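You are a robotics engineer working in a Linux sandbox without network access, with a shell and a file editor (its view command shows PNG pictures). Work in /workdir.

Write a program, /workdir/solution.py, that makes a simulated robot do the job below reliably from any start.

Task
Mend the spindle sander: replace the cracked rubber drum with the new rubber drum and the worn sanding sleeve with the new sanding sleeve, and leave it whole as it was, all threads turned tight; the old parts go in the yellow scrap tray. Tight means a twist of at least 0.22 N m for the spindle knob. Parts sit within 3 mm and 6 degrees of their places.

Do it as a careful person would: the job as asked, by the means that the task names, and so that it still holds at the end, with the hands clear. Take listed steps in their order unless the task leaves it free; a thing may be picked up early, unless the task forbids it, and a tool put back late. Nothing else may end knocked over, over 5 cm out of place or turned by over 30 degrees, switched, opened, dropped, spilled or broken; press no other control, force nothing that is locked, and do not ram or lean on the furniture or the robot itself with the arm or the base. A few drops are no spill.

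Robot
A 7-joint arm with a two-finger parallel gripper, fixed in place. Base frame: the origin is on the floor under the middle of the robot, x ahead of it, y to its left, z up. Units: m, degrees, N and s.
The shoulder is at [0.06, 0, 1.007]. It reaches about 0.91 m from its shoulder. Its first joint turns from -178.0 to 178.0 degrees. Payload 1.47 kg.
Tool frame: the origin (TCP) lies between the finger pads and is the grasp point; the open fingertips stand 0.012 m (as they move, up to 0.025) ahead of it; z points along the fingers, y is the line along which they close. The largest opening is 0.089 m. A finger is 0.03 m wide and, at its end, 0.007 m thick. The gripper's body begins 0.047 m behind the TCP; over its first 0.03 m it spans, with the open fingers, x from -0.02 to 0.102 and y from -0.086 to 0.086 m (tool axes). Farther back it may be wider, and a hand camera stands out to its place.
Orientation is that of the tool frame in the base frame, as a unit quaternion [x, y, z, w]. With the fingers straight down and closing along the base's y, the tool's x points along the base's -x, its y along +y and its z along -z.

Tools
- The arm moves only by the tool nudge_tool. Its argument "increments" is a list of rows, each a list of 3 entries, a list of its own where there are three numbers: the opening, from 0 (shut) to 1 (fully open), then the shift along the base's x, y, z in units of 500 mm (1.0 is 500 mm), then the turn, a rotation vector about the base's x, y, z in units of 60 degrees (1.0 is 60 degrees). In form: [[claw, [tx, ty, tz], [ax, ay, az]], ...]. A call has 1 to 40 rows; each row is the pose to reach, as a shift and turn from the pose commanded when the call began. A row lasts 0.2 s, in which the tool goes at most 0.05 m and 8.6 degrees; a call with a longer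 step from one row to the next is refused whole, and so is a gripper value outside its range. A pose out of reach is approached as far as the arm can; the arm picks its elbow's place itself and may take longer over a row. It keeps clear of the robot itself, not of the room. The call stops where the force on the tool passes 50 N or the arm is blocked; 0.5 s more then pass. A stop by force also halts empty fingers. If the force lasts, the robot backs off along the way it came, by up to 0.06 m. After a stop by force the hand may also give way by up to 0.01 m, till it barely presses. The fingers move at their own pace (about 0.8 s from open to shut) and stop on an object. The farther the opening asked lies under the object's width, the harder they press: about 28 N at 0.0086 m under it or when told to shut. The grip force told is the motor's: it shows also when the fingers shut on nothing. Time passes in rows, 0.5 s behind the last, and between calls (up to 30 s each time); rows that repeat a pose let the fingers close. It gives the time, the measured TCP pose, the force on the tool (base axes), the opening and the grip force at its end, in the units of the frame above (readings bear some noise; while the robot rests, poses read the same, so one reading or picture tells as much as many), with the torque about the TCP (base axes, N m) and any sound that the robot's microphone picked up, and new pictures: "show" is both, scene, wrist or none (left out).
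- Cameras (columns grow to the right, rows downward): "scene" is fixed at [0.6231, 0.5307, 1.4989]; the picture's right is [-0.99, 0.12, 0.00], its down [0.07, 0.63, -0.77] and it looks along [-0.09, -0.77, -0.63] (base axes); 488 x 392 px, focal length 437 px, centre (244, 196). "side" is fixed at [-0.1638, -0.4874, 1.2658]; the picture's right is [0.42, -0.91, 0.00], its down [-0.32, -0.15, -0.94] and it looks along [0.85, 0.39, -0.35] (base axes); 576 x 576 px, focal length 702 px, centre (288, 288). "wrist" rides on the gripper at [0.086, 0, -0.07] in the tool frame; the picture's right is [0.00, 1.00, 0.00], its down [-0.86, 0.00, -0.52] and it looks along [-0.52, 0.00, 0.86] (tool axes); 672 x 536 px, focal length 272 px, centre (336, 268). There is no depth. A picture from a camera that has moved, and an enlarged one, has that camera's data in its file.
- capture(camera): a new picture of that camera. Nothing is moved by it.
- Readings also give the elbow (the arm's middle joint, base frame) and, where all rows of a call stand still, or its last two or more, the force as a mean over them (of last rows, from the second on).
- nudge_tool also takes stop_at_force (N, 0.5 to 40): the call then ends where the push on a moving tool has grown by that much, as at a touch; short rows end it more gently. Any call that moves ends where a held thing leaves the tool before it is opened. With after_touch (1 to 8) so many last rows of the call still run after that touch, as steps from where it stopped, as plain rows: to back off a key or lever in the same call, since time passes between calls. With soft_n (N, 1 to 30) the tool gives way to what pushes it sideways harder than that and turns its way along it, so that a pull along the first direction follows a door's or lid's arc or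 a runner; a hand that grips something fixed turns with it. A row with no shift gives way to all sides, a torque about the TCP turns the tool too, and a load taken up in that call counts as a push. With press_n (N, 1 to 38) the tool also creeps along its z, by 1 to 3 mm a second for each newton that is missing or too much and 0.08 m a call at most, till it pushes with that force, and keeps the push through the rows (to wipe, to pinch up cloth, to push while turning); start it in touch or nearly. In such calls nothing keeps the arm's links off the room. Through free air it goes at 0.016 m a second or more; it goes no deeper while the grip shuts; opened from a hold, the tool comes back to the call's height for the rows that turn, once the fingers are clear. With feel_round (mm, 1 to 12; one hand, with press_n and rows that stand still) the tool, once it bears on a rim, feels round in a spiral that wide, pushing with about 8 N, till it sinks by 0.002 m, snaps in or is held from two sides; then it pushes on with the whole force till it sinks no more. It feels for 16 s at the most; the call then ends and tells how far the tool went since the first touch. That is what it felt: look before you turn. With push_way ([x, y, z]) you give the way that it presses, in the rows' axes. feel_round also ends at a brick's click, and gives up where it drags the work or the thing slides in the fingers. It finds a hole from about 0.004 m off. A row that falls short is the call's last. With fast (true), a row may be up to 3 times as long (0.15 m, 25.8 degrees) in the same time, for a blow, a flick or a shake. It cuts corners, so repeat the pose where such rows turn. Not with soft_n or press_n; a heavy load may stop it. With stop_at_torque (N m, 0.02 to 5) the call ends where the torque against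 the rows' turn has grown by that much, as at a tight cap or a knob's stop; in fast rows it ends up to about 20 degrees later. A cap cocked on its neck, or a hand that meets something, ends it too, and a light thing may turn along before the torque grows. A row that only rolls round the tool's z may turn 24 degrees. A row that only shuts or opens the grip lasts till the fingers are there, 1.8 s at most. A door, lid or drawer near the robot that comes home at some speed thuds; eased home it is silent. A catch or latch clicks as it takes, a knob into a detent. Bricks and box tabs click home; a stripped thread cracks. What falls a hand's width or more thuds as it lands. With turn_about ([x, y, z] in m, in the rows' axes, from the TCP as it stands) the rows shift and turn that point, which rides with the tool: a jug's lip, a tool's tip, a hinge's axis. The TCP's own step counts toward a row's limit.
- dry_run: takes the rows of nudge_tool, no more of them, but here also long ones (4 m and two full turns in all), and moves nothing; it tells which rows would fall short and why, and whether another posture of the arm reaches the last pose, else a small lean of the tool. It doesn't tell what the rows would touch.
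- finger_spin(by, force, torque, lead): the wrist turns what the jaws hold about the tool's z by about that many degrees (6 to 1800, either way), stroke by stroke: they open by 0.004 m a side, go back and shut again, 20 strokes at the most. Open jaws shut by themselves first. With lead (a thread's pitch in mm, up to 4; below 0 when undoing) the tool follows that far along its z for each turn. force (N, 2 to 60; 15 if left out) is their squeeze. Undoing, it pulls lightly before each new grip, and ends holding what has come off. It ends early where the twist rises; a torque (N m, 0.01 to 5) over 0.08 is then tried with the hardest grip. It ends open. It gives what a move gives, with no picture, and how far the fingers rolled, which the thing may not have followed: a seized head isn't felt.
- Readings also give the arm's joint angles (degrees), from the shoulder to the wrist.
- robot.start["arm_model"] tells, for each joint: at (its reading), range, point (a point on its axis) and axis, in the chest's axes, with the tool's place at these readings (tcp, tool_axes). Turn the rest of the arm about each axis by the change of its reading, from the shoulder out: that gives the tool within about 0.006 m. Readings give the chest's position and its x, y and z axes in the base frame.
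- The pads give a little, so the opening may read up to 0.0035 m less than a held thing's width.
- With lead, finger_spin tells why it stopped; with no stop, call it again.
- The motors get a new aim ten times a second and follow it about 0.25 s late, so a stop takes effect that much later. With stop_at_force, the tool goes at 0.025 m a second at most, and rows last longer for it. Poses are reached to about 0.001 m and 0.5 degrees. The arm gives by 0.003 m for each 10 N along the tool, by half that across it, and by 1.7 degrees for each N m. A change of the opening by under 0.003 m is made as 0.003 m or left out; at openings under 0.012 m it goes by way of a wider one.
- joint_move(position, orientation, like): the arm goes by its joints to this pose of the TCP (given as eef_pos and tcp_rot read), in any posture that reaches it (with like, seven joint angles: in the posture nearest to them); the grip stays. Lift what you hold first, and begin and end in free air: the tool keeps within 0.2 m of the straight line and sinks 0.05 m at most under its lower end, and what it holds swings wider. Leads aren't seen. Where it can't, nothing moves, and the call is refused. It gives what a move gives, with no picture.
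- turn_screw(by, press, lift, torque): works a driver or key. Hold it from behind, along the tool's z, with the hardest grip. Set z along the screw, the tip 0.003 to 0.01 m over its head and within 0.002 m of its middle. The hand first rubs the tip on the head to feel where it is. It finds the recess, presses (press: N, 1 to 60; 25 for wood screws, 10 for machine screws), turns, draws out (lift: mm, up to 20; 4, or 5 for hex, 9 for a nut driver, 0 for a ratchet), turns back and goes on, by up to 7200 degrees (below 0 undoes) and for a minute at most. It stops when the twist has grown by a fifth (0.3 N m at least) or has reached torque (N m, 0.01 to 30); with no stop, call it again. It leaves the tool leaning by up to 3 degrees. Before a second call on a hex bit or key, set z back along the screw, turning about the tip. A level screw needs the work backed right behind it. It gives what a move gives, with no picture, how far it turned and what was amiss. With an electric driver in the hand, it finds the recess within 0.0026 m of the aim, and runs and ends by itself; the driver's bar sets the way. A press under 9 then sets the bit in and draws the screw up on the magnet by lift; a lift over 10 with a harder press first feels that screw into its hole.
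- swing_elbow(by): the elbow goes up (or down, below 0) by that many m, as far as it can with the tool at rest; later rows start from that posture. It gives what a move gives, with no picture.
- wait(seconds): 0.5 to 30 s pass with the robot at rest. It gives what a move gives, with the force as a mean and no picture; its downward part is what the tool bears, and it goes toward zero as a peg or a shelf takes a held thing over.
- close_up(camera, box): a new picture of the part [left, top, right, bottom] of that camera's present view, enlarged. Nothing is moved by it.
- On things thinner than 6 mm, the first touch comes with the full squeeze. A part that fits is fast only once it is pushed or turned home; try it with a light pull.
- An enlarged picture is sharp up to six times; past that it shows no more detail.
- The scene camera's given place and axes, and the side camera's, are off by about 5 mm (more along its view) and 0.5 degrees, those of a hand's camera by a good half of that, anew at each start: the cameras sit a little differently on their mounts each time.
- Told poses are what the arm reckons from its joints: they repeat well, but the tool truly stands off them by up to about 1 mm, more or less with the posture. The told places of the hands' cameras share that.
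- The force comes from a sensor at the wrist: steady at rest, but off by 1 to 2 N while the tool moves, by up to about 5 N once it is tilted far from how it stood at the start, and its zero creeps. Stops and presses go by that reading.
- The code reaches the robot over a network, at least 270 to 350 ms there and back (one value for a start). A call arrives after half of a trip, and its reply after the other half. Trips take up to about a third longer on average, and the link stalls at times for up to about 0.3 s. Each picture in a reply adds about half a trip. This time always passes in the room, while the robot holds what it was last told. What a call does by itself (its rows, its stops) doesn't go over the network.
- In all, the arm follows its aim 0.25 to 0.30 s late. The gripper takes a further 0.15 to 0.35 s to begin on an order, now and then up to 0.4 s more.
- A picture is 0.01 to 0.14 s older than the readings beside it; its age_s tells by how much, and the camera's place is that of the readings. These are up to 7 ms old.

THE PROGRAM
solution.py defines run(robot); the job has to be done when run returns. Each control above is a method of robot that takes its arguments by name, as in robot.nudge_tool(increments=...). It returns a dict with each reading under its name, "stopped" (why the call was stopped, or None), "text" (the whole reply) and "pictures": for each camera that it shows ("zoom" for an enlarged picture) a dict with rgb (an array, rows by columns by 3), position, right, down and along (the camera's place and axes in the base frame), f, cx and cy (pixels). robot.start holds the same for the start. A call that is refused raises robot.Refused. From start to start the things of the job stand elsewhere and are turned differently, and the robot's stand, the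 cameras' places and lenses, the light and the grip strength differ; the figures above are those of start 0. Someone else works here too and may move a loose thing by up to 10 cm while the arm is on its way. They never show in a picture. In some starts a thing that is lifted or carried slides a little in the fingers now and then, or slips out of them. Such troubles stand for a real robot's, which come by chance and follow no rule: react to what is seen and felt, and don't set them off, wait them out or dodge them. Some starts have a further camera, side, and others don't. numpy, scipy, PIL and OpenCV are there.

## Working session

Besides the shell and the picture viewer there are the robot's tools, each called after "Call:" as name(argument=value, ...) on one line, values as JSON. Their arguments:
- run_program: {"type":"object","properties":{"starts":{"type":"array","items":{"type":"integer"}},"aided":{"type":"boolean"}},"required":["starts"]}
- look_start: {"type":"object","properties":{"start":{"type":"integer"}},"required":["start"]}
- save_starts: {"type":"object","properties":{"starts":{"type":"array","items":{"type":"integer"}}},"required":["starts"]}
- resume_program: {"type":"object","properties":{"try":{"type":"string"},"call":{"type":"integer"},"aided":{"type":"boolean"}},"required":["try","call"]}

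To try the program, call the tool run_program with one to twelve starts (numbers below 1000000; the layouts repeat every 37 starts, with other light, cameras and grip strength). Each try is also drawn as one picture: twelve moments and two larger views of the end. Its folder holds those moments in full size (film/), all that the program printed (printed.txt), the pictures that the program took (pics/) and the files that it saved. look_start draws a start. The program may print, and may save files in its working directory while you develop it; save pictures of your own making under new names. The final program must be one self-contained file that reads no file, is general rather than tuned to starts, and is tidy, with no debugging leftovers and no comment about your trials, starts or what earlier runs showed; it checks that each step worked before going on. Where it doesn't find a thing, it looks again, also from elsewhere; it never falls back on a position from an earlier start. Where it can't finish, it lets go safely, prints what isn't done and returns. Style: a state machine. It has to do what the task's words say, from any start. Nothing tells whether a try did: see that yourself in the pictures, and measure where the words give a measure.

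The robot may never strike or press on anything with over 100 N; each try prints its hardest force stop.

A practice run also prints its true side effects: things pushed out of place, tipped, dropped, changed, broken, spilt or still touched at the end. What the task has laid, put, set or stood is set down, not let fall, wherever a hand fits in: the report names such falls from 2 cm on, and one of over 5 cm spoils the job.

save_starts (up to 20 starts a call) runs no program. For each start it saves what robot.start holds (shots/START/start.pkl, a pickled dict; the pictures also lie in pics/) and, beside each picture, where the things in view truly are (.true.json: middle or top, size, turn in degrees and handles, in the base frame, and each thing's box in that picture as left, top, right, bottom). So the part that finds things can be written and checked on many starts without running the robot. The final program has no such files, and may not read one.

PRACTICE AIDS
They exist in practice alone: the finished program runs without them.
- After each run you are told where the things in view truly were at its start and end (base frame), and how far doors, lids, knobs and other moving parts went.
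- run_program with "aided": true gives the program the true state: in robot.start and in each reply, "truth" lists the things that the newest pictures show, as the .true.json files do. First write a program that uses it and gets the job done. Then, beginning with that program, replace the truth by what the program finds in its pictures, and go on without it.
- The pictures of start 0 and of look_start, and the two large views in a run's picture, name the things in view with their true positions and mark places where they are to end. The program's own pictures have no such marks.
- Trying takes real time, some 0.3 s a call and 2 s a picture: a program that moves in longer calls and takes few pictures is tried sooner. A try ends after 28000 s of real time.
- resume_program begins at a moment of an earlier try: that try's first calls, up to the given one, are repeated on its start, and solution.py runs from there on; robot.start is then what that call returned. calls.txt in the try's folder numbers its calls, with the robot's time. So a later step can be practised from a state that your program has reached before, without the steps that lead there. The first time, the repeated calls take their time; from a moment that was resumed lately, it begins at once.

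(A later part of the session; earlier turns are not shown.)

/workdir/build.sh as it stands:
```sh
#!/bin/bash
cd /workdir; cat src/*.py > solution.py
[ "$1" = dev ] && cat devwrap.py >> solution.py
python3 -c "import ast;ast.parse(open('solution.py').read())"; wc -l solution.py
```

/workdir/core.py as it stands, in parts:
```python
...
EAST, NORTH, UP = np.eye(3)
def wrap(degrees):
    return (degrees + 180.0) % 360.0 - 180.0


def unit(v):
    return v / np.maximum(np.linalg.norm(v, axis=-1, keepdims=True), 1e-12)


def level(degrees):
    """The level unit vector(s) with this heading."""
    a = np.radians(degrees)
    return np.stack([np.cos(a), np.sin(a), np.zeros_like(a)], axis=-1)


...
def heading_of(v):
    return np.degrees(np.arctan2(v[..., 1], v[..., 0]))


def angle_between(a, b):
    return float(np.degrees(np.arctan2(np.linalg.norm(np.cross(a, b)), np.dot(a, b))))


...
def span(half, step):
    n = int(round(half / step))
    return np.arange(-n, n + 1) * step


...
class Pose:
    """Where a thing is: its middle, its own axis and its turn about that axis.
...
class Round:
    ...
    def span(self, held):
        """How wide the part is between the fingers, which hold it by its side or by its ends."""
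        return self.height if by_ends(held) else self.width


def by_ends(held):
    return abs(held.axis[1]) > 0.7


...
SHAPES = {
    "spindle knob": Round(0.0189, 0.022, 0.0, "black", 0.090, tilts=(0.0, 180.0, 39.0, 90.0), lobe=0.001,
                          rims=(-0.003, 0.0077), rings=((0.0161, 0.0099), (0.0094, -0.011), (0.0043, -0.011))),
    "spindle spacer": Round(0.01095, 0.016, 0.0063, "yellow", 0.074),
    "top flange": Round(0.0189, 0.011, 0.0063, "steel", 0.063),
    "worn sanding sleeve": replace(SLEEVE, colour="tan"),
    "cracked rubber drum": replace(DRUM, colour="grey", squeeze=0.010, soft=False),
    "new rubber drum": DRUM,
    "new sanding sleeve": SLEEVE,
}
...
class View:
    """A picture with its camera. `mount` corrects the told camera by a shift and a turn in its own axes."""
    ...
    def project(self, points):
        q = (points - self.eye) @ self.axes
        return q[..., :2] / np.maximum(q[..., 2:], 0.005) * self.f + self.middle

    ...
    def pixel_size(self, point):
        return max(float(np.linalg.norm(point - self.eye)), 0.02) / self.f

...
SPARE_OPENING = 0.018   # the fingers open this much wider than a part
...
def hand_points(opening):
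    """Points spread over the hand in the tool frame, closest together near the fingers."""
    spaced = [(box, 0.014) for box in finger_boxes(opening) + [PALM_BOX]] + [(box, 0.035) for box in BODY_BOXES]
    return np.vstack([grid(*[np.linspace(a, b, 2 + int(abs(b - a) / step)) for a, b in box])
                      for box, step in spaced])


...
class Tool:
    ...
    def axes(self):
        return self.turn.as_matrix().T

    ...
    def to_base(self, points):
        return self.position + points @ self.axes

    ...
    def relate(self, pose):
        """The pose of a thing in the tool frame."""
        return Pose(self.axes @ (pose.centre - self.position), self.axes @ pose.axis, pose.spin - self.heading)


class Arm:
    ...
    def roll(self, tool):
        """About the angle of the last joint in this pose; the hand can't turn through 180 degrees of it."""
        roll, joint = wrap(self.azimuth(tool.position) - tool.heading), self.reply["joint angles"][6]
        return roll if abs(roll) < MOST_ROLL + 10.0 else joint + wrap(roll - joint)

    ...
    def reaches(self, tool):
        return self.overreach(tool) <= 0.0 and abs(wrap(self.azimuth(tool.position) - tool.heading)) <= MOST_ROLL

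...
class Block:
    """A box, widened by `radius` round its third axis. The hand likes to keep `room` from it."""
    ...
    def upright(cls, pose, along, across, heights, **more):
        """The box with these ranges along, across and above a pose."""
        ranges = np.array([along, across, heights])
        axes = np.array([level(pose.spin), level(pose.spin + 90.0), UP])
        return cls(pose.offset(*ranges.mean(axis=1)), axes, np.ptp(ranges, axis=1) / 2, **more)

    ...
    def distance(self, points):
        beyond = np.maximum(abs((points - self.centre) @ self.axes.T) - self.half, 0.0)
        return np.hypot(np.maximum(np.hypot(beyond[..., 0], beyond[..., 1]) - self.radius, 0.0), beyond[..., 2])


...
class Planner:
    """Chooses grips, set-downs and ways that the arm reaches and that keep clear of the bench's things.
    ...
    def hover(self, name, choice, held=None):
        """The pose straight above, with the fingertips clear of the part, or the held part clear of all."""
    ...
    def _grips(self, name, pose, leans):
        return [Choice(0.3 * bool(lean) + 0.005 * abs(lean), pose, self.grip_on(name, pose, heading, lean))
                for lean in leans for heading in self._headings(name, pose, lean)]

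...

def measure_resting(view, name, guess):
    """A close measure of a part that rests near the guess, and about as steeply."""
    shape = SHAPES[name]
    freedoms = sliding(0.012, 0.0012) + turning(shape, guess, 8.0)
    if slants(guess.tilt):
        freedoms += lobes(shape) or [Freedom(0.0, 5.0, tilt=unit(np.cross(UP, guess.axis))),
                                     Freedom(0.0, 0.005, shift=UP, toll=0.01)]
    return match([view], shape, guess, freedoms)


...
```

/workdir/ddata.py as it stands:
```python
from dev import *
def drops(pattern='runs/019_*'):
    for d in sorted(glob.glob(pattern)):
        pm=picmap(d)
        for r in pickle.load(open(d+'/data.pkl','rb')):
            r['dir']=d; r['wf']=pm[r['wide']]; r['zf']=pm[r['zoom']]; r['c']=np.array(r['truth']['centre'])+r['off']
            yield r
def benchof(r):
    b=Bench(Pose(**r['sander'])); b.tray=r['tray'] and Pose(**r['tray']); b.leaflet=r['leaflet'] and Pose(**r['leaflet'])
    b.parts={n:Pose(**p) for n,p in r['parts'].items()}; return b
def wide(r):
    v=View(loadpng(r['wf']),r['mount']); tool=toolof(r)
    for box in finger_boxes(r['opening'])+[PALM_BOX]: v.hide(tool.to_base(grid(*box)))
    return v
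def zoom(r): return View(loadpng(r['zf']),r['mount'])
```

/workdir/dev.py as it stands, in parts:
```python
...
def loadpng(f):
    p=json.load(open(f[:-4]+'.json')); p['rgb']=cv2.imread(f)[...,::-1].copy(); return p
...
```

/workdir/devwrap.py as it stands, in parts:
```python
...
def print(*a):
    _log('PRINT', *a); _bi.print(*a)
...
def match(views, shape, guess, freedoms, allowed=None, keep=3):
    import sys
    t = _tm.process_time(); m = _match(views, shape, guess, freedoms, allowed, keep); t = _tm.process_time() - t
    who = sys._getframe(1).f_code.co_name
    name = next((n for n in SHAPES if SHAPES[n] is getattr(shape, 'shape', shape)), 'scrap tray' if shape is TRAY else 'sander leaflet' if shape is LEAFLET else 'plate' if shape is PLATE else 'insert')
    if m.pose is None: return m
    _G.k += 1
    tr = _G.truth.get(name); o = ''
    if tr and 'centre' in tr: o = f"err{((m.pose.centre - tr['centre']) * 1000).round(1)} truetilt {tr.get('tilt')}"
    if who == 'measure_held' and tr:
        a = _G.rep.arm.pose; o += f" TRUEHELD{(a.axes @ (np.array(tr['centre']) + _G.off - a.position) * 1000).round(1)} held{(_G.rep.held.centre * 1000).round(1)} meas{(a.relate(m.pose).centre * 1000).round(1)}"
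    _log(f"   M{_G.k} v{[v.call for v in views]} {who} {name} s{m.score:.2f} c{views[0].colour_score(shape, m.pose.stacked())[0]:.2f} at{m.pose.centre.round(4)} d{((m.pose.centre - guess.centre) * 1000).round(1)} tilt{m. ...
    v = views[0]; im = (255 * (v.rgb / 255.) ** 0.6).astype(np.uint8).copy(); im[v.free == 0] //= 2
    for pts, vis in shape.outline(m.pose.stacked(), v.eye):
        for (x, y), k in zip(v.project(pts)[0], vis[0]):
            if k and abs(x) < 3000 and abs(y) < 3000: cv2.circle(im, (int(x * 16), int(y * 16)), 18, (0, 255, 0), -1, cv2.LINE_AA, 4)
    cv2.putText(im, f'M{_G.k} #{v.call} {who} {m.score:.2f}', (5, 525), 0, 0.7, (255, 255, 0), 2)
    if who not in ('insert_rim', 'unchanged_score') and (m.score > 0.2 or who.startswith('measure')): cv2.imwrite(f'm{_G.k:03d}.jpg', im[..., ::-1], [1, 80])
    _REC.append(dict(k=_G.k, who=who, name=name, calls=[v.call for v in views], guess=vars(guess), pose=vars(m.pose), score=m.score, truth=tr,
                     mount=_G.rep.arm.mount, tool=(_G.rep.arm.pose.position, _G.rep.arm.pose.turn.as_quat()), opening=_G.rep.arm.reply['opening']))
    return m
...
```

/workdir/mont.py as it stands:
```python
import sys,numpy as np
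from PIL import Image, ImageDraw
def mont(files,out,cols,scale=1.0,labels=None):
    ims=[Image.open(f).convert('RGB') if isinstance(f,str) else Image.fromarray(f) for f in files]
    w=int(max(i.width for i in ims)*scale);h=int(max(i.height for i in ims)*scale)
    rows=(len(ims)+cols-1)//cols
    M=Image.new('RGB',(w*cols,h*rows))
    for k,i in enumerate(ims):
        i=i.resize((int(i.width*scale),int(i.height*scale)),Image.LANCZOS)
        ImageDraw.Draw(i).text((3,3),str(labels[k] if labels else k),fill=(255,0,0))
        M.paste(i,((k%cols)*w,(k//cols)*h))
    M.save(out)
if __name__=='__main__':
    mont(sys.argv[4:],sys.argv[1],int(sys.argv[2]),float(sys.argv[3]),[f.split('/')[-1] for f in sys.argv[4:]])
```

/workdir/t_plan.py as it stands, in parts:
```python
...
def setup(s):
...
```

```bash
cd /workdir && export OMP_NUM_THREADS=1; cat > t_p3.py <<'EOF'
from t_plan2 import *
for k in sorted(best):
    r,o=best[k]; n=r['name']; s=int(r['dir'].split('start')[1]); p=Pose(**o[2])
    if (n[:10],s) not in [('cracked ru',16),('cracked ru',19),('cracked ru',22),('new sandin',21),('new sandin',24),('spindle kn',16),('spindle kn',26),('spindle sp',19),('cracked ru',13),('worn sandi',21)]: continue
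    rep=setup(s); b=benchof(r); rep.bench=b; pl=rep.planner=Planner(rep.arm,b); b.parts[n]=p; arm=rep.arm; e=p.centre-b.sander.centre
    print(n,s,f"({e@level(b.sander.spin):.3f},{e@level(b.sander.spin+90):.3f}) axis-from-u {wrap(heading_of(p.axis)-b.sander.spin):.0f} tilt {p.tilt:.0f}")
    blocks=b.blocks([n]); names=['bench','body','foot','wall','leaf','spindle']+['tray']*4+[x for x in b.parts if x!=n]; res=[]
    for c in pl._grips(n,p,pl.LEANS):
        ab=pl.hover(n,c)
        if not(arm.reaches(c.tool) and arm.reaches(ab)): continue
        hp=hand_points(SHAPES[n].span(c.tool.relate(p))+SPARE_OPENING); hand=c.tool.to_base(hp)
        d=np.array([np.min([k.distance(hand+sh*(ab.position-c.tool.position)) for sh in (0,.5,1)],axis=0)<0.1*k.room for k in blocks])
        res.append((d.any(0).sum(),round(arm.roll(c.tool)),round(angle_between(c.tool.axes[2],-UP)),by_ends(c.tool.relate(p)),[(names[i],int(x.sum()),hp[x][:,2].max().round(3).item()) for i,x in enumerate(d) if x.any()]))
    for x in sorted(res)[:3]: print('    ',x)
EOF
python3 t_p3.py
```

```text
cracked rubber drum 13 (-0.162,-0.022) axis-from-u 111 tilt 90
     (np.int64(6), 7, 12, np.False_, [('tray', 1, 0.024), ('tray', 5, 0.024)])
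     (np.int64(7), -82, 24, np.True_, [('tray', 3, 0.024), ('tray', 4, 0.024)])
     (np.int64(7), 98, 20, np.True_, [('tray', 3, 0.024), ('tray', 4, 0.024)])
cracked rubber drum 16 (-0.130,0.069) axis-from-u 153 tilt 90
     (np.int64(20), -44, 0, np.False_, [('foot', 1, -0.032), ('leaf', 16, 0.024), ('tray', 3, 0.024)])
     (np.int64(27), 136, 0, np.False_, [('foot', 1, -0.032), ('leaf', 16, 0.024), ('tray', 3, 0.024), ('worn sanding sleeve', 7, -0.06)])
     (np.int64(58), -45, 12, np.False_, [('body', 26, 0.024), ('foot', 46, 0.024), ('leaf', 1, 0.024), ('worn sanding sleeve', 4, -0.08)])
cracked rubber drum 19 (-0.126,-0.013) axis-from-u 77 tilt 90
     (np.int64(32), -52, 0, np.True_, [('foot', 32, 0.024)])
     (np.int64(33), 128, 0, np.True_, [('foot', 32, 0.024), ('spindle spacer', 1, -0.06)])
     (np.int64(58), -52, 12, np.True_, [('body', 22, -0.027), ('foot', 52, 0.015)])
cracked rubber drum 22 (-0.123,0.092) axis-from-u 91 tilt 74
     (np.int64(14), 21, 12, np.False_, [('body', 2, -0.047), ('leaf', 12, 0.024)])
     (np.int64(25), 21, 0, np.False_, [('leaf', 25, 0.024)])
     (np.int64(40), 21, 12, np.False_, [('leaf', 40, 0.024)])
new sanding sleeve 21 (0.114,0.083) axis-from-u 28 tilt 79
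     (np.int64(7), -125, 36, np.False_, [('new rubber drum', 7, -0.008)])
     (np.int64(8), -125, 28, np.False_, [('new rubber drum', 8, -0.008)])
     (np.int64(8), 55, 24, np.False_, [('new rubber drum', 8, -0.008)])
new sanding sleeve 24 (0.119,0.059) axis-from-u 86 tilt 90
     (np.int64(15), -77, 28, np.True_, [('foot', 15, 0.024)])
     (np.int64(17), 103, 24, np.True_, [('foot', 17, 0.024)])
     (np.int64(22), -77, 20, np.True_, [('foot', 22, 0.024)])
spindle knob 16 (0.095,0.085) axis-from-u 135 tilt 180
     (np.int64(34), 32, 0, np.False_, [('body', 3, -0.047), ('foot', 10, 0.024), ('leaf', 21, 0.024)])
     (np.int64(42), 32, 12, np.False_, [('body', 1, -0.047), ('foot', 7, 0.024), ('leaf', 34, 0.024)])
     (np.int64(45), 32, 12, np.False_, [('body', 12, -0.032), ('foot', 31, 0.024), ('leaf', 10, 0.024)])
spindle knob 26 (-0.118,-0.019) axis-from-u -113 tilt 39
     (np.int64(98), 44, 62, np.False_, [('body', 38, 0.024), ('foot', 94, 0.024), ('tray', 4, -0.008)])
     (np.int64(99), 44, 55, np.False_, [('body', 43, 0.024), ('foot', 95, 0.024), ('tray', 3, -0.008)])
     (np.int64(108), 44, 44, np.False_, [('body', 55, 0.024), ('foot', 99, 0.024), ('tray', 1, -0.008)])
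spindle spacer 19 (-0.036,-0.013) axis-from-u 151 tilt 90
     (np.int64(25), -42, 0, np.False_, [('spindle', 3, -0.047), ('cracked rubber drum', 17, 0.024), ('worn sanding sleeve', 17, 0.024), ('top flange', 11, -0.005)])
     (np.int64(25), 138, 0, np.False_, [('spindle', 3, -0.047), ('cracked rubber drum', 17, 0.024), ('worn sanding sleeve', 17, 0.024), ('top flange', 11, -0.005)])
     (np.int64(45), -43, 62, np.False_, [('spindle', 7, 0.005), ('cracked rubber drum', 34, 0.015), ('worn sanding sleeve', 44, 0.015), ('top flange', 16, 0.005)])
worn sanding sleeve 21 (-0.198,0.019) axis-from-u 142 tilt 90
     (np.int64(2), -25, 28, np.False_, [('tray', 2, 0.015)])
     (np.int64(3), -25, 12, np.False_, [('tray', 3, 0.024)])
     (np.int64(3), -25, 20, np.False_, [('tray', 3, 0.024)])
```

```bash
cd /workdir && ./build.sh dev && echo "_DROP.update(chance=0.3, most=3)" >> solution.py; cp -r src old/src_021
```

```text
1864 solution.py
```

Call:
run_program(starts=[2,3,4,5,6,7,27,34], aided=true)

```text
start 2: the program ran to its end; ended at 956 s after 351 calls; force stops 0; side effects: none; picture: runs/021_start2/film.png
truly, at the start (base frame, m): new rubber drum middle [0.504, -0.427, 0.77], turned -27.0 degrees; new sanding sleeve middle [0.359, -0.291, 0.77], turned -82.0 degrees; top flange middle [0.59, -0.294, 0.892], turned -135.0 degrees; spindle spacer middle [0.59, -0.294, 0.906], turned -135.0 degrees; spindle knob middle [0.59, -0.294, 0.925], turned -135.0 degrees; worn sanding sleeve middle [0.59, -0.294, 0.857], turned -135.0 degrees; yellow scrap tray top [0.722, -0.118, 0.744], turned -126.0 degrees
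truly, at the end (base frame, m): new rubber drum middle [0.59, -0.294, 0.857], turned -13.0 degrees; new sanding sleeve middle [0.59, -0.294, 0.857], turned -67.0 degrees; top flange middle [0.591, -0.294, 0.892], turned -146.0 degrees; spindle spacer middle [0.591, -0.294, 0.906], turned -152.0 degrees; spindle knob middle [0.59, -0.294, 0.925], turned 110.0 degrees; cracked rubber drum middle [0.738, -0.153, 0.774], turned -118.0 degrees; worn sanding sleeve middle [0.694, -0.097, 0.774], turned -114.0 degrees; yellow scrap tray top [0.722, -0.118, 0.744], turned -126.0 degrees
The spindle knob is set aside.
PLACE, spindle spacer: it slipped out of the fingers
The spindle spacer is set aside.
PLACE, top flange: it slipped out of the fingers
The top flange is set aside.
The worn sanding sleeve is put in the scrap tray.
LIFT, cracked rubber drum: it slipped out of the fingers
The cracked rubber drum is put in the scrap tray.
The new rubber drum is fitted on the spindle.
The new sanding sleeve is fitted on the spindle.
The top flange is fitted on the spindle.
The spindle spacer is fitted on the spindle.
The spindle knob is fitted on the spindle.

start 3: the program ran to its end; ended at 1049 s after 390 calls; force stops 0; side effects: none; picture: runs/021_start3/film.png
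truly, at the start (base frame, m): new rubber drum middle [0.249, -0.331, 0.77], turned -37.0 degrees; new sanding sleeve middle [0.378, -0.465, 0.77], turned 43.0 degrees; top flange middle [0.449, -0.294, 0.892], turned -135.0 degrees; spindle spacer middle [0.449, -0.294, 0.906], turned -135.0 degrees; spindle knob middle [0.449, -0.294, 0.925], turned -135.0 degrees; worn sanding sleeve middle [0.449, -0.294, 0.857], turned -135.0 degrees; yellow scrap tray top [0.563, -0.088, 0.744], turned -114.0 degrees
truly, at the end (base frame, m): new rubber drum middle [0.449, -0.294, 0.857], turned -1.0 degrees; new sanding sleeve middle [0.448, -0.294, 0.857], turned 62.0 degrees; top flange middle [0.449, -0.294, 0.892], turned -157.0 degrees; spindle spacer middle [0.449, -0.294, 0.906], turned -143.0 degrees; spindle knob middle [0.449, -0.294, 0.925], turned 114.0 degrees; cracked rubber drum middle [0.532, -0.072, 0.774], turned -107.0 degrees; worn sanding sleeve middle [0.595, -0.1, 0.774], turned -111.0 degrees; yellow scrap tray top [0.563, -0.088, 0.744], turned -114.0 degrees; sander leaflet middle [0.667, -0.351, 0.873], turned -137.0 degrees; scrap tray middle [0.563, -0.088, 0.755], turned -114.0 degrees
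The spindle knob is set aside.
PLACE, spindle spacer: it slipped out of the fingers
PICK, spindle spacer: it is not where it was thought to be
The spindle spacer is set aside.
PLACE, top flange: it slipped out of the fingers
The top flange is set aside.
PLACE, worn sanding sleeve: it slipped out of the fingers
LIFT, worn sanding sleeve: it slipped out of the fingers
The worn sanding sleeve is put in the scrap tray.
The cracked rubber drum is put in the scrap tray.
The new rubber drum is fitted on the spindle.
The new sanding sleeve is fitted on the spindle.
The top flange is fitted on the spindle.
The spindle spacer is fitted on the spindle.
The spindle knob is fitted on the spindle.

start 4: the program ran to its end; ended at 1209 s after 750 calls; force stops 0; side effects: none; picture: runs/021_start4/film.png
truly, at the start (base frame, m): new rubber drum middle [0.298, -0.361, 0.77], turned -117.0 degrees; new sanding sleeve middle [0.422, -0.505, 0.77], turned 126.0 degrees; top flange middle [0.449, -0.294, 0.892], turned -135.0 degrees; spindle spacer middle [0.449, -0.294, 0.906], turned -135.0 degrees; spindle knob middle [0.449, -0.294, 0.925], turned -135.0 degrees; worn sanding sleeve middle [0.449, -0.294, 0.857], turned -135.0 degrees; yellow scrap tray top [0.572, -0.091, 0.744], turned -111.0 degrees
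truly, at the end (base frame, m): new rubber drum middle [0.298, -0.361, 0.77], turned -117.0 degrees; new sanding sleeve middle [0.422, -0.505, 0.77], turned 126.0 degrees; top flange middle [0.433, -0.42, 0.745], turned -104.0 degrees; spindle spacer middle [0.458, -0.211, 0.832], turned -138.0 degrees; spindle knob middle [0.368, -0.301, 0.835], turned -149.0 degrees; cracked rubber drum middle [0.449, -0.293, 0.857], turned -135.0 degrees; worn sanding sleeve middle [0.449, -0.294, 0.857], turned -135.0 degrees; yellow scrap tray top [0.572, -0.091, 0.744], turned -111.0 degrees; sander leaflet middle [0.668, -0.36, 0.873], turned -133.0 degrees
The spindle knob has slid in the fingers.
The spindle knob is set aside.
PLACE, spindle spacer: it slipped out of the fingers
The spindle spacer is set aside.
PLACE, top flange: it slipped out of the fingers
PICK, top flange: it is not where it was thought to be
PICK, top flange: it is not where it was thought to be
PICK, top flange: it is not where it was thought to be
PICK, top flange: it is not where it was thought to be
PICK, top flange: it is not where it was thought to be
PICK, top flange: it is not where it was thought to be
PICK, top flange: it is not where it was thought to be
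PICK, top flange: it is not where it was thought to be
PICK, top flange: it is not where it was thought to be
PICK, top flange: it is not where it was thought to be
PICK, top flange: it is not where it was thought to be
PICK, top flange: it is not where it was thought to be
Not done: the top flange is not set aside.
Not done: the worn sanding sleeve is not put in the scrap tray.
Not done: the cracked rubber drum is not put in the scrap tray.
Not done: the new rubber drum is not fitted on the spindle.
Not done: the new sanding sleeve is not fitted on the spindle.
Not done: the top flange is not fitted on the spindle.
Not done: the spindle spacer is not fitted on the spindle.
Not done: the spindle knob is not fitted on the spindle.

start 5: the program ran to its end; ended at 1821 s after 2488 calls; force stops 0; side effects: none; picture: runs/021_start5/film.png
truly, at the start (base frame, m): new rubber drum middle [0.431, -0.385, 0.77], turned -103.0 degrees; new sanding sleeve middle [0.379, -0.207, 0.77], turned -31.0 degrees; top flange middle [0.555, -0.258, 0.892], turned -135.0 degrees; spindle spacer middle [0.555, -0.258, 0.906], turned -135.0 degrees; spindle knob middle [0.555, -0.258, 0.925], turned -135.0 degrees; worn sanding sleeve middle [0.555, -0.258, 0.857], turned -135.0 degrees; yellow scrap tray top [0.635, -0.078, 0.744], turned -107.0 degrees
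truly, at the end (base frame, m): new rubber drum middle [0.431, -0.386, 0.77], turned -103.0 degrees; new sanding sleeve middle [0.379, -0.207, 0.77], turned -31.0 degrees; top flange middle [0.555, -0.258, 0.892], turned -135.0 degrees; spindle spacer middle [0.555, -0.258, 0.906], turned -135.0 degrees; spindle knob middle [0.459, -0.356, 0.754], turned -161.0 degrees; worn sanding sleeve middle [0.555, -0.258, 0.857], turned -135.0 degrees; yellow scrap tray top [0.635, -0.078, 0.744], turned -107.0 degrees
PLACE, spindle knob: it slipped out of the fingers
PICK, spindle knob: it is not where it was thought to be
PICK, spindle knob: it is not where it was thought to be
PICK, spindle knob: there is no room to grip it
PICK, spindle knob: it is not where it was thought to be
PICK, spindle knob: there is no room to grip it
PICK, spindle knob: it is not where it was thought to be
PICK, spindle knob: there is no room to grip it
PICK, spindle knob: it is not where it was thought to be
PICK, spindle knob: it is not where it was thought to be
PICK, spindle knob: it is not where it was thought to be
PICK, spindle knob: it is not where it was thought to be
PICK, spindle knob: it is not where it was thought to be
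Not done: the spindle knob is not set aside.
Not done: the spindle spacer is not set aside.
Not done: the top flange is not set aside.
Not done: the worn sanding sleeve is not put in the scrap tray.
Not done: the cracked rubber drum is not put in the scrap tray.
Not done: the new rubber drum is not fitted on the spindle.
Not done: the new sanding sleeve is not fitted on the spindle.
Not done: the top flange is not fitted on the spindle.
Not done: the spindle spacer is not fitted on the spindle.
Not done: the spindle knob is not fitted on the spindle.

start 6: the program ran to its end; ended at 1776 s after 713 calls; force stops 0; side effects: ss spacer on the floor; picture: runs/021_start6/film.png
truly, at the start (base frame, m): new rubber drum middle [0.547, -0.154, 0.77], turned 163.0 degrees; new sanding sleeve middle [0.698, -0.182, 0.77], turned 23.0 degrees; top flange middle [0.675, 0.06, 0.892], turned -90.0 degrees; spindle spacer middle [0.675, 0.06, 0.906], turned -90.0 degrees; spindle knob middle [0.675, 0.06, 0.925], turned -90.0 degrees; worn sanding sleeve middle [0.675, 0.06, 0.857], turned -90.0 degrees; yellow scrap tray top [0.633, 0.29, 0.744], turned -105.0 degrees
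truly, at the end (base frame, m): new rubber drum middle [0.547, -0.154, 0.77], turned 163.0 degrees; new sanding sleeve middle [0.698, -0.182, 0.77], turned 23.0 degrees; top flange middle [0.675, 0.06, 0.892], turned -90.0 degrees; spindle spacer middle [-0.322, 0.841, 0.01], turned 172.0 degrees; spindle knob middle [0.623, 0.124, 0.835], turned -41.0 degrees; worn sanding sleeve middle [0.675, 0.06, 0.857], turned -90.0 degrees; yellow scrap tray top [0.633, 0.29, 0.744], turned -105.0 degrees
The spindle knob is set aside.
PLACE, spindle spacer: it slipped out of the fingers
SEARCH, spindle spacer: it is not to be seen
PICK, spindle spacer: it is not where it was thought to be
SEARCH, spindle spacer: it is not to be seen
PICK, spindle spacer: there is no room to grip it
PICK, spindle spacer: there is no room to grip it
PICK, spindle spacer: there is no room to grip it
SEARCH, spindle spacer: it is not to be seen
SEARCH, spindle spacer: it is not to be seen
PICK, spindle spacer: there is no room to grip it
PICK, spindle spacer: there is no room to grip it
PICK, spindle spacer: there is no room to grip it
SEARCH, spindle spacer: it is not to be seen
Not done: the spindle spacer is not set aside.
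Not done: the top flange is not set aside.
Not done: the worn sanding sleeve is not put in the scrap tray.
Not done: the cracked rubber drum is not put in the scrap tray.
Not done: the new rubber drum is not fitted on the spindle.
Not done: the new sanding sleeve is not fitted on the spindle.
Not done: the top flange is not fitted on the spindle.
Not done: the spindle spacer is not fitted on the spindle.
Not done: the spindle knob is not fitted on the spindle.

start 7: the program ran to its end; ended at 1537 s after 1193 calls; force stops 0; side effects: none; picture: runs/021_start7/film.png
truly, at the start (base frame, m): new rubber drum middle [0.356, -0.348, 0.77], turned -36.0 degrees; new sanding sleeve middle [0.411, -0.389, 0.77], turned -139.0 degrees; top flange middle [0.484, -0.258, 0.892], turned -135.0 degrees; spindle spacer middle [0.484, -0.258, 0.906], turned -135.0 degrees; spindle knob middle [0.484, -0.258, 0.925], turned -135.0 degrees; worn sanding sleeve middle [0.484, -0.258, 0.857], turned -135.0 degrees; yellow scrap tray top [0.603, -0.091, 0.744], turned -130.0 degrees
truly, at the end (base frame, m): new rubber drum middle [0.484, -0.259, 0.857], turned 14.0 degrees; new sanding sleeve middle [0.484, -0.259, 0.857], turned -122.0 degrees; top flange middle [0.485, -0.258, 0.892], turned -137.0 degrees; spindle spacer middle [0.484, -0.258, 0.906], turned -121.0 degrees; spindle knob middle [0.484, -0.258, 0.925], turned 172.0 degrees; cracked rubber drum middle [0.581, -0.072, 0.759], turned 53.0 degrees; worn sanding sleeve middle [0.629, -0.113, 0.774], turned -107.0 degrees; yellow scrap tray top [0.603, -0.092, 0.744], turned -130.0 degrees; sander leaflet middle [0.69, -0.343, 0.873], turned -135.0 degrees; scrap tray middle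 [0.603, -0.092, 0.755], turned -130.0 degrees
The spindle knob is set aside.
The spindle spacer is set aside.
The top flange is set aside.
LIFT, worn sanding sleeve: it slipped out of the fingers
PICK, worn sanding sleeve: there is no room to grip it
The worn sanding sleeve is put in the scrap tray.
PLACE, cracked rubber drum: it slipped out of the fingers
The cracked rubber drum is put in the scrap tray.
PLACE, new rubber drum: it slipped out of the fingers
The new rubber drum has slid in the fingers.
The new rubber drum is fitted on the spindle.
The new sanding sleeve is fitted on the spindle.
The top flange is fitted on the spindle.
The spindle spacer is fitted on the spindle.
The spindle knob is fitted on the spindle.

start 27: the program ran to its end; ended at 703 s after 267 calls; force stops 0; side effects: ss drum old was dropped, not set down; picture: runs/021_start27/film.png
truly, at the start (base frame, m): new rubber drum middle [0.484, -0.591, 0.77], turned 0.0 degrees; new sanding sleeve middle [0.345, -0.547, 0.77], turned -178.0 degrees; top flange middle [0.555, -0.4, 0.892], turned -135.0 degrees; spindle spacer middle [0.555, -0.4, 0.906], turned -135.0 degrees; spindle knob middle [0.555, -0.4, 0.925], turned -135.0 degrees; worn sanding sleeve middle [0.555, -0.4, 0.857], turned -135.0 degrees; yellow scrap tray top [0.652, -0.215, 0.744], turned -118.0 degrees
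truly, at the end (base frame, m): new rubber drum middle [0.484, -0.591, 0.77], turned 0.0 degrees; new sanding sleeve middle [0.345, -0.547, 0.77], turned -178.0 degrees; top flange middle [0.547, -0.482, 0.829], turned -141.0 degrees; spindle spacer middle [0.563, -0.317, 0.832], turned -129.0 degrees; spindle knob middle [0.474, -0.407, 0.835], turned -143.0 degrees; cracked rubber drum middle [0.633, -0.287, 0.756], turned -118.0 degrees; worn sanding sleeve middle [0.681, -0.232, 0.774], turned -121.0 degrees; yellow scrap tray top [0.652, -0.215, 0.744], turned -118.0 degrees
The spindle knob is set aside.
The spindle spacer is set aside.
The top flange is set aside.
The worn sanding sleeve has slid in the fingers.
PLACE, worn sanding sleeve: it slipped out of the fingers
PICK, worn sanding sleeve: it is not where it was thought to be
The worn sanding sleeve is put in the scrap tray.
PLACE, cracked rubber drum: it slipped out of the fingers
PICK, cracked rubber drum: there is no room to grip it
PICK, cracked rubber drum: there is no room to grip it
PICK, cracked rubber drum: there is no room to grip it
PICK, cracked rubber drum: there is no room to grip it
PICK, cracked rubber drum: there is no room to grip it
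PICK, cracked rubber drum: there is no room to grip it
PICK, cracked rubber drum: there is no room to grip it
PICK, cracked rubber drum: there is no room to grip it
PICK, cracked rubber drum: there is no room to grip it
PICK, cracked rubber drum: there is no room to grip it
PICK, cracked rubber drum: there is no room to grip it
PICK, cracked rubber drum: there is no room to grip it
Not done: the cracked rubber drum is not put in the scrap tray.
Not done: the new rubber drum is not fitted on the spindle.
Not done: the new sanding sleeve is not fitted on the spindle.
Not done: the top flange is not fitted on the spindle.
Not done: the spindle spacer is not fitted on the spindle.
Not done: the spindle knob is not fitted on the spindle.

start 34: the program ran to its end; ended at 1046 s after 550 calls; force stops 0; side effects: none; picture: runs/021_start34/film.png
truly, at the start (base frame, m): new rubber drum middle [0.188, 0.476, 0.77], turned 112.0 degrees; new sanding sleeve middle [0.428, 0.453, 0.77], turned -32.0 degrees; top flange middle [0.223, 0.59, 0.892], turned -45.0 degrees; spindle spacer middle [0.223, 0.59, 0.906], turned -45.0 degrees; spindle knob middle [0.223, 0.59, 0.925], turned -45.0 degrees; worn sanding sleeve middle [0.223, 0.59, 0.857], turned -45.0 degrees; yellow scrap tray top [0.03, 0.779, 0.744], turned -39.0 degrees
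truly, at the end (base frame, m): new rubber drum middle [0.222, 0.59, 0.857], turned 58.0 degrees; new sanding sleeve middle [0.222, 0.59, 0.857], turned -6.0 degrees; top flange middle [0.222, 0.591, 0.892], turned -35.0 degrees; spindle spacer middle [0.223, 0.591, 0.906], turned -143.0 degrees; spindle knob middle [0.223, 0.59, 0.925], turned -82.0 degrees; cracked rubber drum middle [0.067, 0.791, 0.774], turned 90.0 degrees; worn sanding sleeve middle [0.025, 0.739, 0.774], turned -56.0 degrees; yellow scrap tray top [0.03, 0.779, 0.744], turned -39.0 degrees
The spindle knob is set aside.
PLACE, spindle spacer: it slipped out of the fingers
The spindle spacer is set aside.
PLACE, top flange: it slipped out of the fingers
PLACE, top flange: it slipped out of the fingers
The top flange is set aside.
The worn sanding sleeve is put in the scrap tray.
The cracked rubber drum has slid in the fingers.
The cracked rubber drum is put in the scrap tray.
The new rubber drum is fitted on the spindle.
The new sanding sleeve is fitted on the spindle.
The top flange is fitted on the spindle.
The spindle spacer is fitted on the spindle.
The spindle knob is fitted on the spindle.
```

```bash
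cd /workdir && grep -n "INJECT drop top flange" -A75 runs/021_start4/log.txt | grep -v "find_tray" | sed 's/ j\[[^]]*\]//; s/truetilt/tt/; s/measure_//' | cut -c1-200 | head -70
```

```text
(no output)
```

```bash
cd /workdir && grep -n "INJECT" runs/021_start*/log.txt | cut -c1-100;  grep -n "PRINT PLACE, top flange" -B4 -A62 runs/021_start4/log.txt | grep -v "find_tray" | sed 's/ j\[[^]]*\]//; s/truetilt/tt/; s/measure_//' | cut -c1-200 | head -70
```

```text
runs/021_start2/log.txt:120:   INJECT drop spindle spacer row 1
runs/021_start2/log.txt:195:   INJECT drop top flange row 3
runs/021_start2/log.txt:315:   INJECT drop cracked rubber drum row 19
runs/021_start27/log.txt:213:   INJECT drop worn sanding sleeve row 2
runs/021_start27/log.txt:377:   INJECT drop cracked rubber drum row 5
runs/021_start3/log.txt:115:   INJECT drop spindle spacer row 3
runs/021_start3/log.txt:215:   INJECT drop top flange row 4
runs/021_start3/log.txt:298:   INJECT drop worn sanding sleeve row 3
runs/021_start34/log.txt:123:   INJECT drop spindle spacer row 2
runs/021_start34/log.txt:382:   INJECT drop top flange row 1
runs/021_start34/log.txt:426:   INJECT drop top flange row 2
runs/021_start4/log.txt:128:   INJECT drop spindle spacer row 1
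runs/021_start5/log.txt:84:   INJECT drop spindle knob row 1
runs/021_start6/log.txt:119:   INJECT drop spindle spacer row 1
runs/021_start7/log.txt:182:   INJECT drop worn sanding sleeve row 17
runs/021_start7/log.txt:457:   INJECT drop cracked rubber drum row 4
runs/021_start7/log.txt:546:   INJECT drop new rubber drum row 0
205-   M46 v[117] unchanged_score top flange s0.46 c0.81 at[ 0.4478 -0.294   0.9446] d[ 0.5 -0.3 -0.2] tilt0.4 dt0.0 spin0 err[-1.2 -0.  -0.4] tt 0 0.0s
206-== PLACE top flange t=379.6 next call 118
207-   PLAN set_down cost0.00 at[ 0.439 -0.376  0.83 ] tilt0 roll-90 lean0 0.6s
208-#118 383.1 nudge_ 5  p[0.4403, -0.3768, 0.9682] h45 l0.2 F[0.2, -0.1, 0.2] Tz0.01 op0.026 g0.2 STOP stopped in row 5: the held thing left the tool; the commanded pose is now the measured one ['hea
209:PRINT PLACE, top flange: it slipped out of the fingers
210-== RECOVER top flange t=383.1 next call 119
211-#119 384.9 nudge_ 1  p[0.4404, -0.3767, 0.9682] h45 l0.2 F[0.2, -0.2, 0.4] Tz0.01 op0.056 g0.1  
212-#120 386.0 nudge_ 1  p[0.4404, -0.3767, 0.9682] h45 l0.2 F[0.2, -0.2, 0.4] Tz0.01 op0.056 g0.1  
213-== SEARCH top flange t=386.0 next call 121
214-#121 387.4 nudge_ 2  p[0.4398, -0.3765, 1.0248] h45 l0.3 F[0.2, -0.2, 0.0] Tz0.01 op0.056 g0.0  
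215-#122 388.7 nudge_ 2  p[0.4125, -0.405, 1.0238] h45 l0.1 F[0.2, -0.2, 0.3] Tz0.01 op0.056 g0.1  
216-#123 capture 
217-   SIGHT v123 top flange [(0.28, [0.491, -0.419, 0.759], 90), (0.28, [0.449, -0.419, 0.759], 90), (0.26, [0.525, -0.332, 0.843], 90), (0.26, [0.567, -0.337, 0.759], 90)] true ([0.433, -0.42, 0.745
218-#124 close_up 
219-   M47 v[124] resting top flange s0.20 c1.00 at[ 0.4912 -0.4142  0.7591] d[0.3 4.8 0. ] tilt90.0 dt45.6 spin-46 err[58.2  5.8 14.1] tt 180 0.5s
220-#125 close_up 
221-   M48 v[125] resting top flange s0.10 c0.83 at[ 0.433  -0.42    0.7457] d[-15.    2.3   0. ] tilt0.0 dt0.0 spin0 err[-0.   0.   0.7] tt 180 0.2s
222-   M49 v[125] resting top flange s0.16 c0.73 at[ 0.4495 -0.4077  0.7591] d[ 0.6 11.5  0. ] tilt90.0 dt17.4 spin-17 err[16.5 12.3 14.1] tt 180 0.3s
223-   M50 v[125] resting top flange s0.09 c0.73 at[ 0.4412 -0.3965  0.8297] d[-12.7   6.7   0. ] tilt0.0 dt0.0 spin0 err[ 8.2 23.5 84.7] tt 180 0.1s
224-   M51 v[125] resting top flange s0.14 c0.52 at[ 0.4561 -0.3861  0.8431] d[ 1.3 14.   0. ] tilt90.0 dt19.0 spin-19 err[23.1 33.9 98.1] tt 180 0.3s
225-#126 close_up 
226-   M52 v[126] resting top flange s0.06 c0.38 at[ 0.5563 -0.334   0.7457] d[11.  -6.7  0. ] tilt0.0 dt0.0 spin0 err[123.3  86.    0.7] tt 180 0.2s
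227-   M53 v[126] resting top flange s0.22 c1.00 at[ 0.5388 -0.3148  0.7591] d[-3.6 13.1  0. ] tilt90.0 dt42.8 spin-43 err[105.8 105.2  14.1] tt 180 0.4s
228-   M54 v[126] resting top flange s0.05 c0.54 at[ 0.5257 -0.3222  0.8297] d[-2.   8.8  0. ] tilt0.0 dt0.0 spin0 err[92.7 97.8 84.7] tt 180 0.1s
229-   M55 v[126] resting top flange s0.23 c1.04 at[ 0.5205 -0.3209  0.8431] d[-4.4 10.6  0. ] tilt90.0 dt42.8 spin-43 err[87.5 99.1 98.1] tt 180 0.5s
230-#127 close_up 
231-   M56 v[127] resting top flange s0.21 c0.77 at[ 0.5634 -0.3366  0.7591] d[-3.9 -0.   0. ] tilt90.0 dt40.9 spin-41 err[130.4  83.4  14.1] tt 180 0.5s
232-#128 402.0 nudge_ 20  p[0.4573, -0.3598, 1.0241] h-99 l0.1 F[0.0, -0.3, 0.3] Tz0.01 op0.056 g0.0  
233-#129 403.9 nudge_ 5  p[0.4688, -0.3486, 1.0244] h-135 l0.1 F[0.1, -0.3, 0.3] Tz0.02 op0.056 g0.1  
234-#130 capture 
235-   SIGHT v130 top flange [(0.73, [0.432, -0.42, 0.746], 0), (0.31, [0.589, -0.28, 0.759], 90), (0.3, [0.54, -0.329, 0.759], 90), (0.3, [0.353, -0.321, 0.843], 90)] true ([0.433, -0.42, 0.745], 180
236-#131 close_up 
237-#132 close_up 
238-   M57 v[132] resting top flange s0.03 c0.50 at[ 0.6078 -0.2797  0.7457] d[11.6 -5.2  0. ] tilt0.0 dt0.0 spin0 err[174.8 140.3   0.7] tt 180 0.2s
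239-   M58 v[132] resting top flange s0.18 c1.00 at[ 0.6037 -0.2932  0.7591] d[ 14.7 -13.4   0. ] tilt90.0 dt40.7 spin-41 err[170.7 126.8  14.1] tt 180 0.2s
240-   M59 v[132] resting top flange s0.04 c0.60 at[ 0.556  -0.307   0.8297] d[5.3 0.4 0. ] tilt0.0 dt0.0 spin0 err[123.  113.   84.7] tt 180 0.1s
241-   M60 v[132] resting top flange s0.14 c0.87 at[ 0.5523 -0.3258  0.8431] d[  8.8 -13.1   0. ] tilt90.0 dt42.7 spin-43 err[119.3  94.2  98.1] tt 180 0.3s
242-#133 close_up 
243-   M61 v[133] resting top flange s0.05 c0.00 at[ 0.5519 -0.3148  0.7457] d[ 6.2 10.6  0. ] tilt0.0 dt0.0 spin0 err[118.9 105.2   0.7] tt 180 0.1s
244-   M62 v[133] resting top flange s0.10 c0.55 at[ 0.5547 -0.3437  0.7591] d[ 14.4 -15.    0. ] tilt90.0 dt53.4 spin-53 err[121.7  76.3  14.1] tt 180 0.2s
245-   M63 v[133] resting top flange s0.04 c0.00 at[ 0.5052 -0.3437  0.8297] d[-7.1  2.3  0. ] tilt0.0 dt0.0 spin0 err[72.2 76.3 84.7] tt 180 0.1s
246-   M64 v[133] resting top flange s0.14 c0.92 at[ 0.5201 -0.3623  0.8431] d[ 13.2 -13.    0. ] tilt90.0 dt40.8 spin-41 err[87.1 57.7 98.1] tt 180 0.3s
247-#134 close_up 
248-   M65 v[134] resting top flange s0.06 c0.31 at[ 0.3586 -0.3055  0.8297] d[ 8.3 10.6  0. ] tilt0.0 dt0.0 spin0 err[-74.4 114.5  84.7] tt 180 0.2s
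249-   M66 v[134] resting top flange s0.18 c1.00 at[ 0.3547 -0.3264  0.8431] d[ 1.6 -5.5  0. ] tilt90.0 dt29.5 spin30 err[-78.3  93.6  98.1] tt 180 0.3s
250-#135 416.3 nudge_ 20  p[0.4772, -0.3749, 1.0241] h15 l0.1 F[0.2, -0.1, 0.6] Tz0.01 op0.056 g0.1  
251-#136 418.3 nudge_ 5  p[0.4797, -0.3819, 1.0246] h52 l0.0 F[0.1, 0.1, 0.3] Tz0.01 op0.056 g0.1  
252-#137 capture 
253-   SIGHT v137 top flange [(0.41, [0.548, -0.299, 0.843], 90), (0.38, [0.521, -0.326, 0.843], 90), (0.38, [0.503, -0.343, 0.843], 90), (0.37, [0.483, -0.363, 0.843], 90)] true ([0.433, -0.42, 0.745
254-#138 close_up 
255-   M67 v[138] resting top flange s0.09 c1.00 at[ 0.5397 -0.2881  0.8297] d[-8.6  9.9  0. ] tilt0.0 dt0.0 spin0 err[106.7 131.9  84.7] tt 180 0.2s
256-   M68 v[138] resting top flange s0.41 c1.00 at[ 0.5474 -0.2985  0.8431] d[-0.2  0.3  0. ] tilt90.0 dt44.9 spin-45 err[114.4 121.5  98.1] tt 180 0.4s
257-#139 close_up 
258-   M69 v[139] resting top flange s0.07 c1.00 at[ 0.5079 -0.3195  0.8297] d[-12.   7.   0.] tilt0.0 dt0.0 spin0 err[ 74.9 100.5  84.7] tt 180 0.2s
259-   M70 v[139] resting top flange s0.38 c1.00 at[ 0.519  -0.3268  0.8431] d[-1.5 -0.9  0. ] tilt90.0 dt45.3 spin-45 err[86.  93.2 98.1] tt 180 0.5s
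260-#140 close_up 
261-   M71 v[140] resting top flange s0.07 c1.00 at[ 0.4947 -0.3326  0.8297] d[-6.8 12.4  0. ] tilt0.0 dt0.0 spin0 err[61.7 87.4 84.7] tt 180 0.2s
262-   M72 v[140] resting top flange s0.38 c1.00 at[ 0.5038 -0.3419  0.8431] d[0.7 1.5 0. ] tilt90.0 dt45.3 spin-45 err[70.8 78.1 98.1] tt 180 0.5s
263-#141 close_up 
264-   M73 v[141] resting top flange s0.07 c1.00 at[ 0.4665 -0.3606  0.8297] d[-13.9   5.5   0. ] tilt0.0 dt0.0 spin0 err[33.5 59.4 84.7] tt 180 0.2s
265-   M74 v[141] resting top flange s0.38 c1.00 at[ 0.4929 -0.3528  0.8431] d[ 9.9 10.7  0. ] tilt90.0 dt45.4 spin-45 err[59.9 67.2 98.1] tt 180 0.5s
266-== PICK top flange t=418.3 next call 142
267-#142 dry_run every row is in reach
268-#143 dry_run would fall short: row 8 (row 8: joint 5 at its end (1 is at the shoulder); short by 0.026 m and 0.0 degrees; another posture of the arm reaches the last pose)
269-#144 dry_run every row is in reach
270-#145 dry_run every row is in reach
271-#146 dry_run every row is in reach
```

```bash
cd /workdir && export OMP_NUM_THREADS=1; cat > t_body.py <<'EOF'
from dev import *
import sys
def load(d):
    st=pickle.load(open(sorted(glob.glob(d+'/state_*_pick.pkl'))[0],'rb')); return Pose(**st['bench']['sander']),st['mount']
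# choose wide wrist pictures that see the sander from far sides
rows=[]
for d in sorted(glob.glob('runs/02[01]_start*')):
    s,m=load(d)
    for f in glob.glob(d+'/pics/*_wrist.json'):
        p=json.load(open(f)); e=np.array(p['position'])-s.centre; u,v=e@level(s.spin),e@level(s.spin+90)
        look=unit(s.centre-0.05*UP-np.array(p['position']))@np.array(p['along'])
        if look>0.9: rows.append((u,v,e[2],look,f[:-5]+'.png',d))
pickle.dump(rows,open('v/rows.pkl','wb'))
def best(key): return max(rows,key=key)
sel=[best(lambda r:r[0]/r[2]),best(lambda r:-r[0]/r[2]),best(lambda r:-r[1]/r[2]),best(lambda r:(r[0]+r[1])/r[2]),best(lambda r:(r[0]-r[1])/r[2]),best(lambda r:(-r[0]+r[1])/r[2])]
ims=[]
for r in sel:
    print(np.round(r[:4],2),r[4]); s,m=load(r[5]); v=View(loadpng(r[4]),m)
    im=(255*(v.rgb/255.)**0.6).astype(np.uint8); c=v.project(s.centre-0.045*UP); h=int(0.14/v.pixel_size(s.centre))
    M=np.float32([[280/h,0,280-c[0]*280/h],[0,280/h,224-c[1]*280/h]]); ims.append(cv2.warpAffine(im,M,(560,448),flags=cv2.INTER_CUBIC))
cv2.imwrite('v/a.jpg',np.vstack([np.hstack(ims[:3]),np.hstack(ims[3:])])[...,::-1])
EOF
python3 t_body.py
```

```text
[0.35 0.17 0.05 0.93] runs/021_start7/pics/762_wrist.png
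[-0.19 -0.19  0.13  0.9 ] runs/020_start32/pics/171_wrist.png
[-0.19 -0.19  0.13  0.9 ] runs/020_start32/pics/171_wrist.png
[0.35 0.17 0.05 0.93] runs/021_start7/pics/762_wrist.png
[0.28 0.07 0.05 0.91] runs/021_start5/pics/297_wrist.png
[-0.15  0.05  0.13  0.97] runs/021_start3/pics/119_wrist.png
```

View /workdir/v/a.jpg

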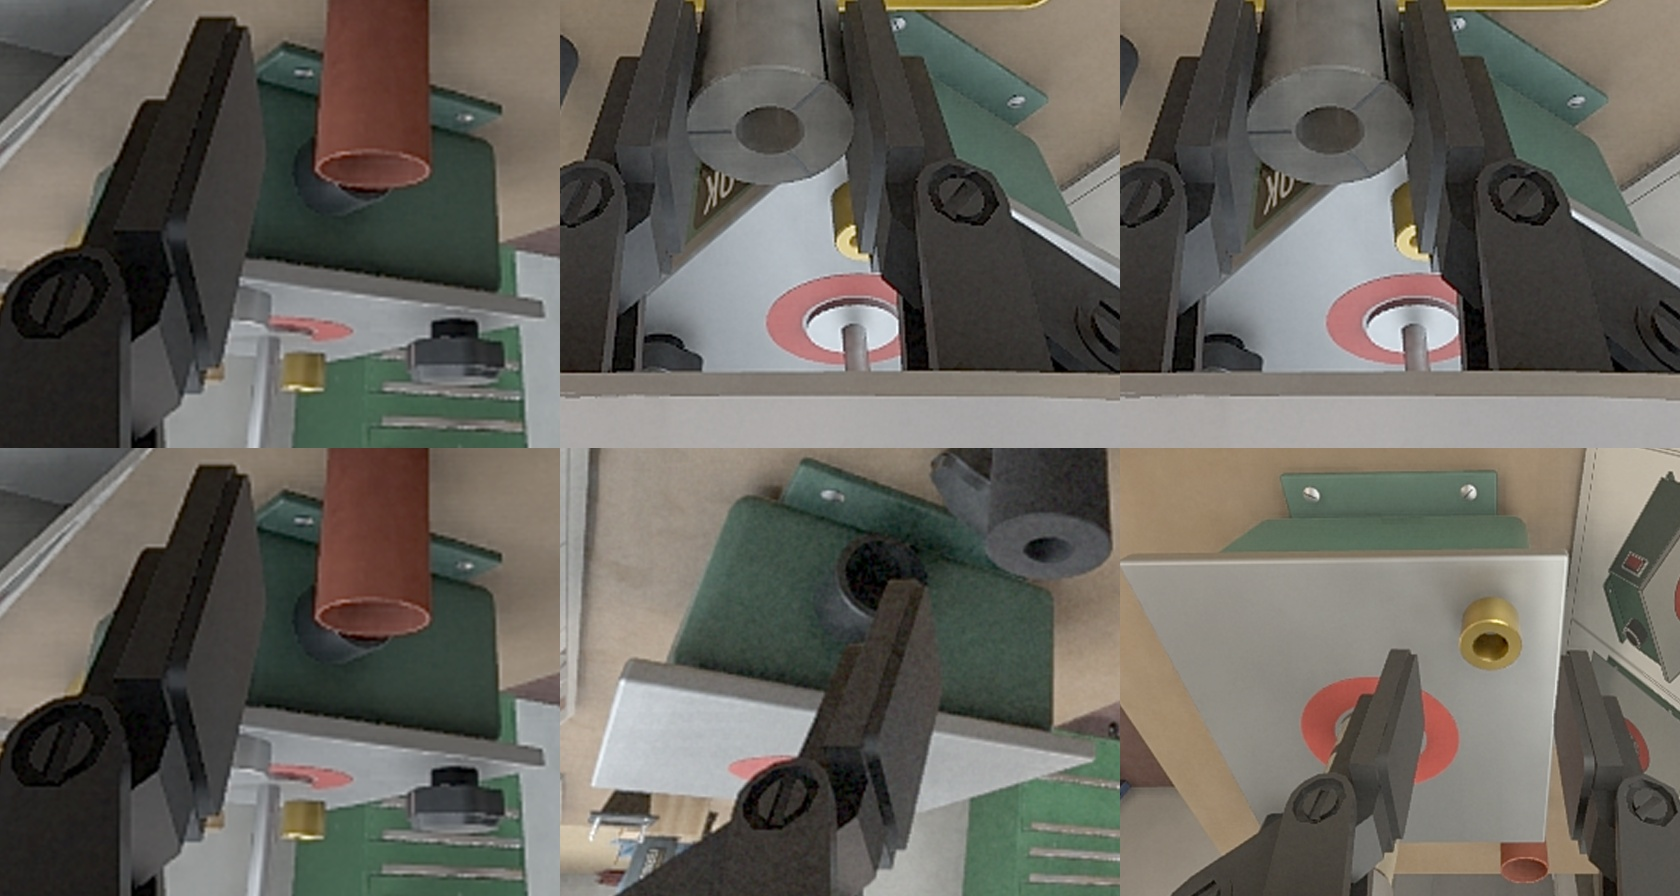

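```bash
cd /workdir && export OMP_NUM_THREADS=1; cat > t_body2.py <<'EOF'
from dev import *
def load(d):
    st=pickle.load(open(sorted(glob.glob(d+'/state_*_pick.pkl'))[0],'rb')); return Pose(**st['bench']['sander']),st['mount']
rows=pickle.load(open('v/rows.pkl','rb'))
def best(key): return max(rows,key=key)
files=['runs/021_start7/pics/762_wrist.png','runs/021_start5/pics/297_wrist.png','runs/021_start3/pics/119_wrist.png',best(lambda r:-r[1]/r[2]-2*abs(r[0])/r[2])[4],'runs/021_start3/pics/000_side.png','runs/021_start34/pics/000_side.png']
B=[((-.09,.09),(-.08,.08),(-.006,0)),((-.08,.08),(-.07,.07),(-.084,-.006)),((-.1,.1),(-.05,.05),(-.084,-.080)),((.08,.11),(-.016,.016),(-.066,-.034)),((.03,.066),(-.078,-.07),(-.06,-.024))]
ims=[]
for f in files:
    s,m=load(f.split('/pics')[0]); v=View(loadpng(f),m if 'wrist' in f else np.zeros(6))
    im=(255*(v.rgb/255.)**0.55).astype(np.uint8); c=v.project(s.centre-0.045*UP); h=int(0.125/v.pixel_size(s.centre)); k=330/h
    M=np.float32([[k,0,330-c[0]*k],[0,k,264-c[1]*k]]); im=cv2.warpAffine(im,M,(660,528),flags=cv2.INTER_CUBIC)
    for b,col in zip(B,[(255,0,0),(255,255,0),(0,255,255),(255,0,255),(0,0,255)]):
        P=v.project(Block.upright(s,*b).corners)*k+M[:,2]
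        for i in range(8):
            for j in (1,2,4):
                if not i&j: cv2.line(im,tuple((P[i]*16).astype(int)),tuple((P[i|j]*16).astype(int)),col,1,cv2.LINE_AA,4)
    ims.append(im)
cv2.imwrite('v/a.jpg',np.vstack([np.hstack(ims[:3]),np.hstack(ims[3:])])[...,::-1])
EOF
python3 t_body2.py
```

```text
(no output)
```

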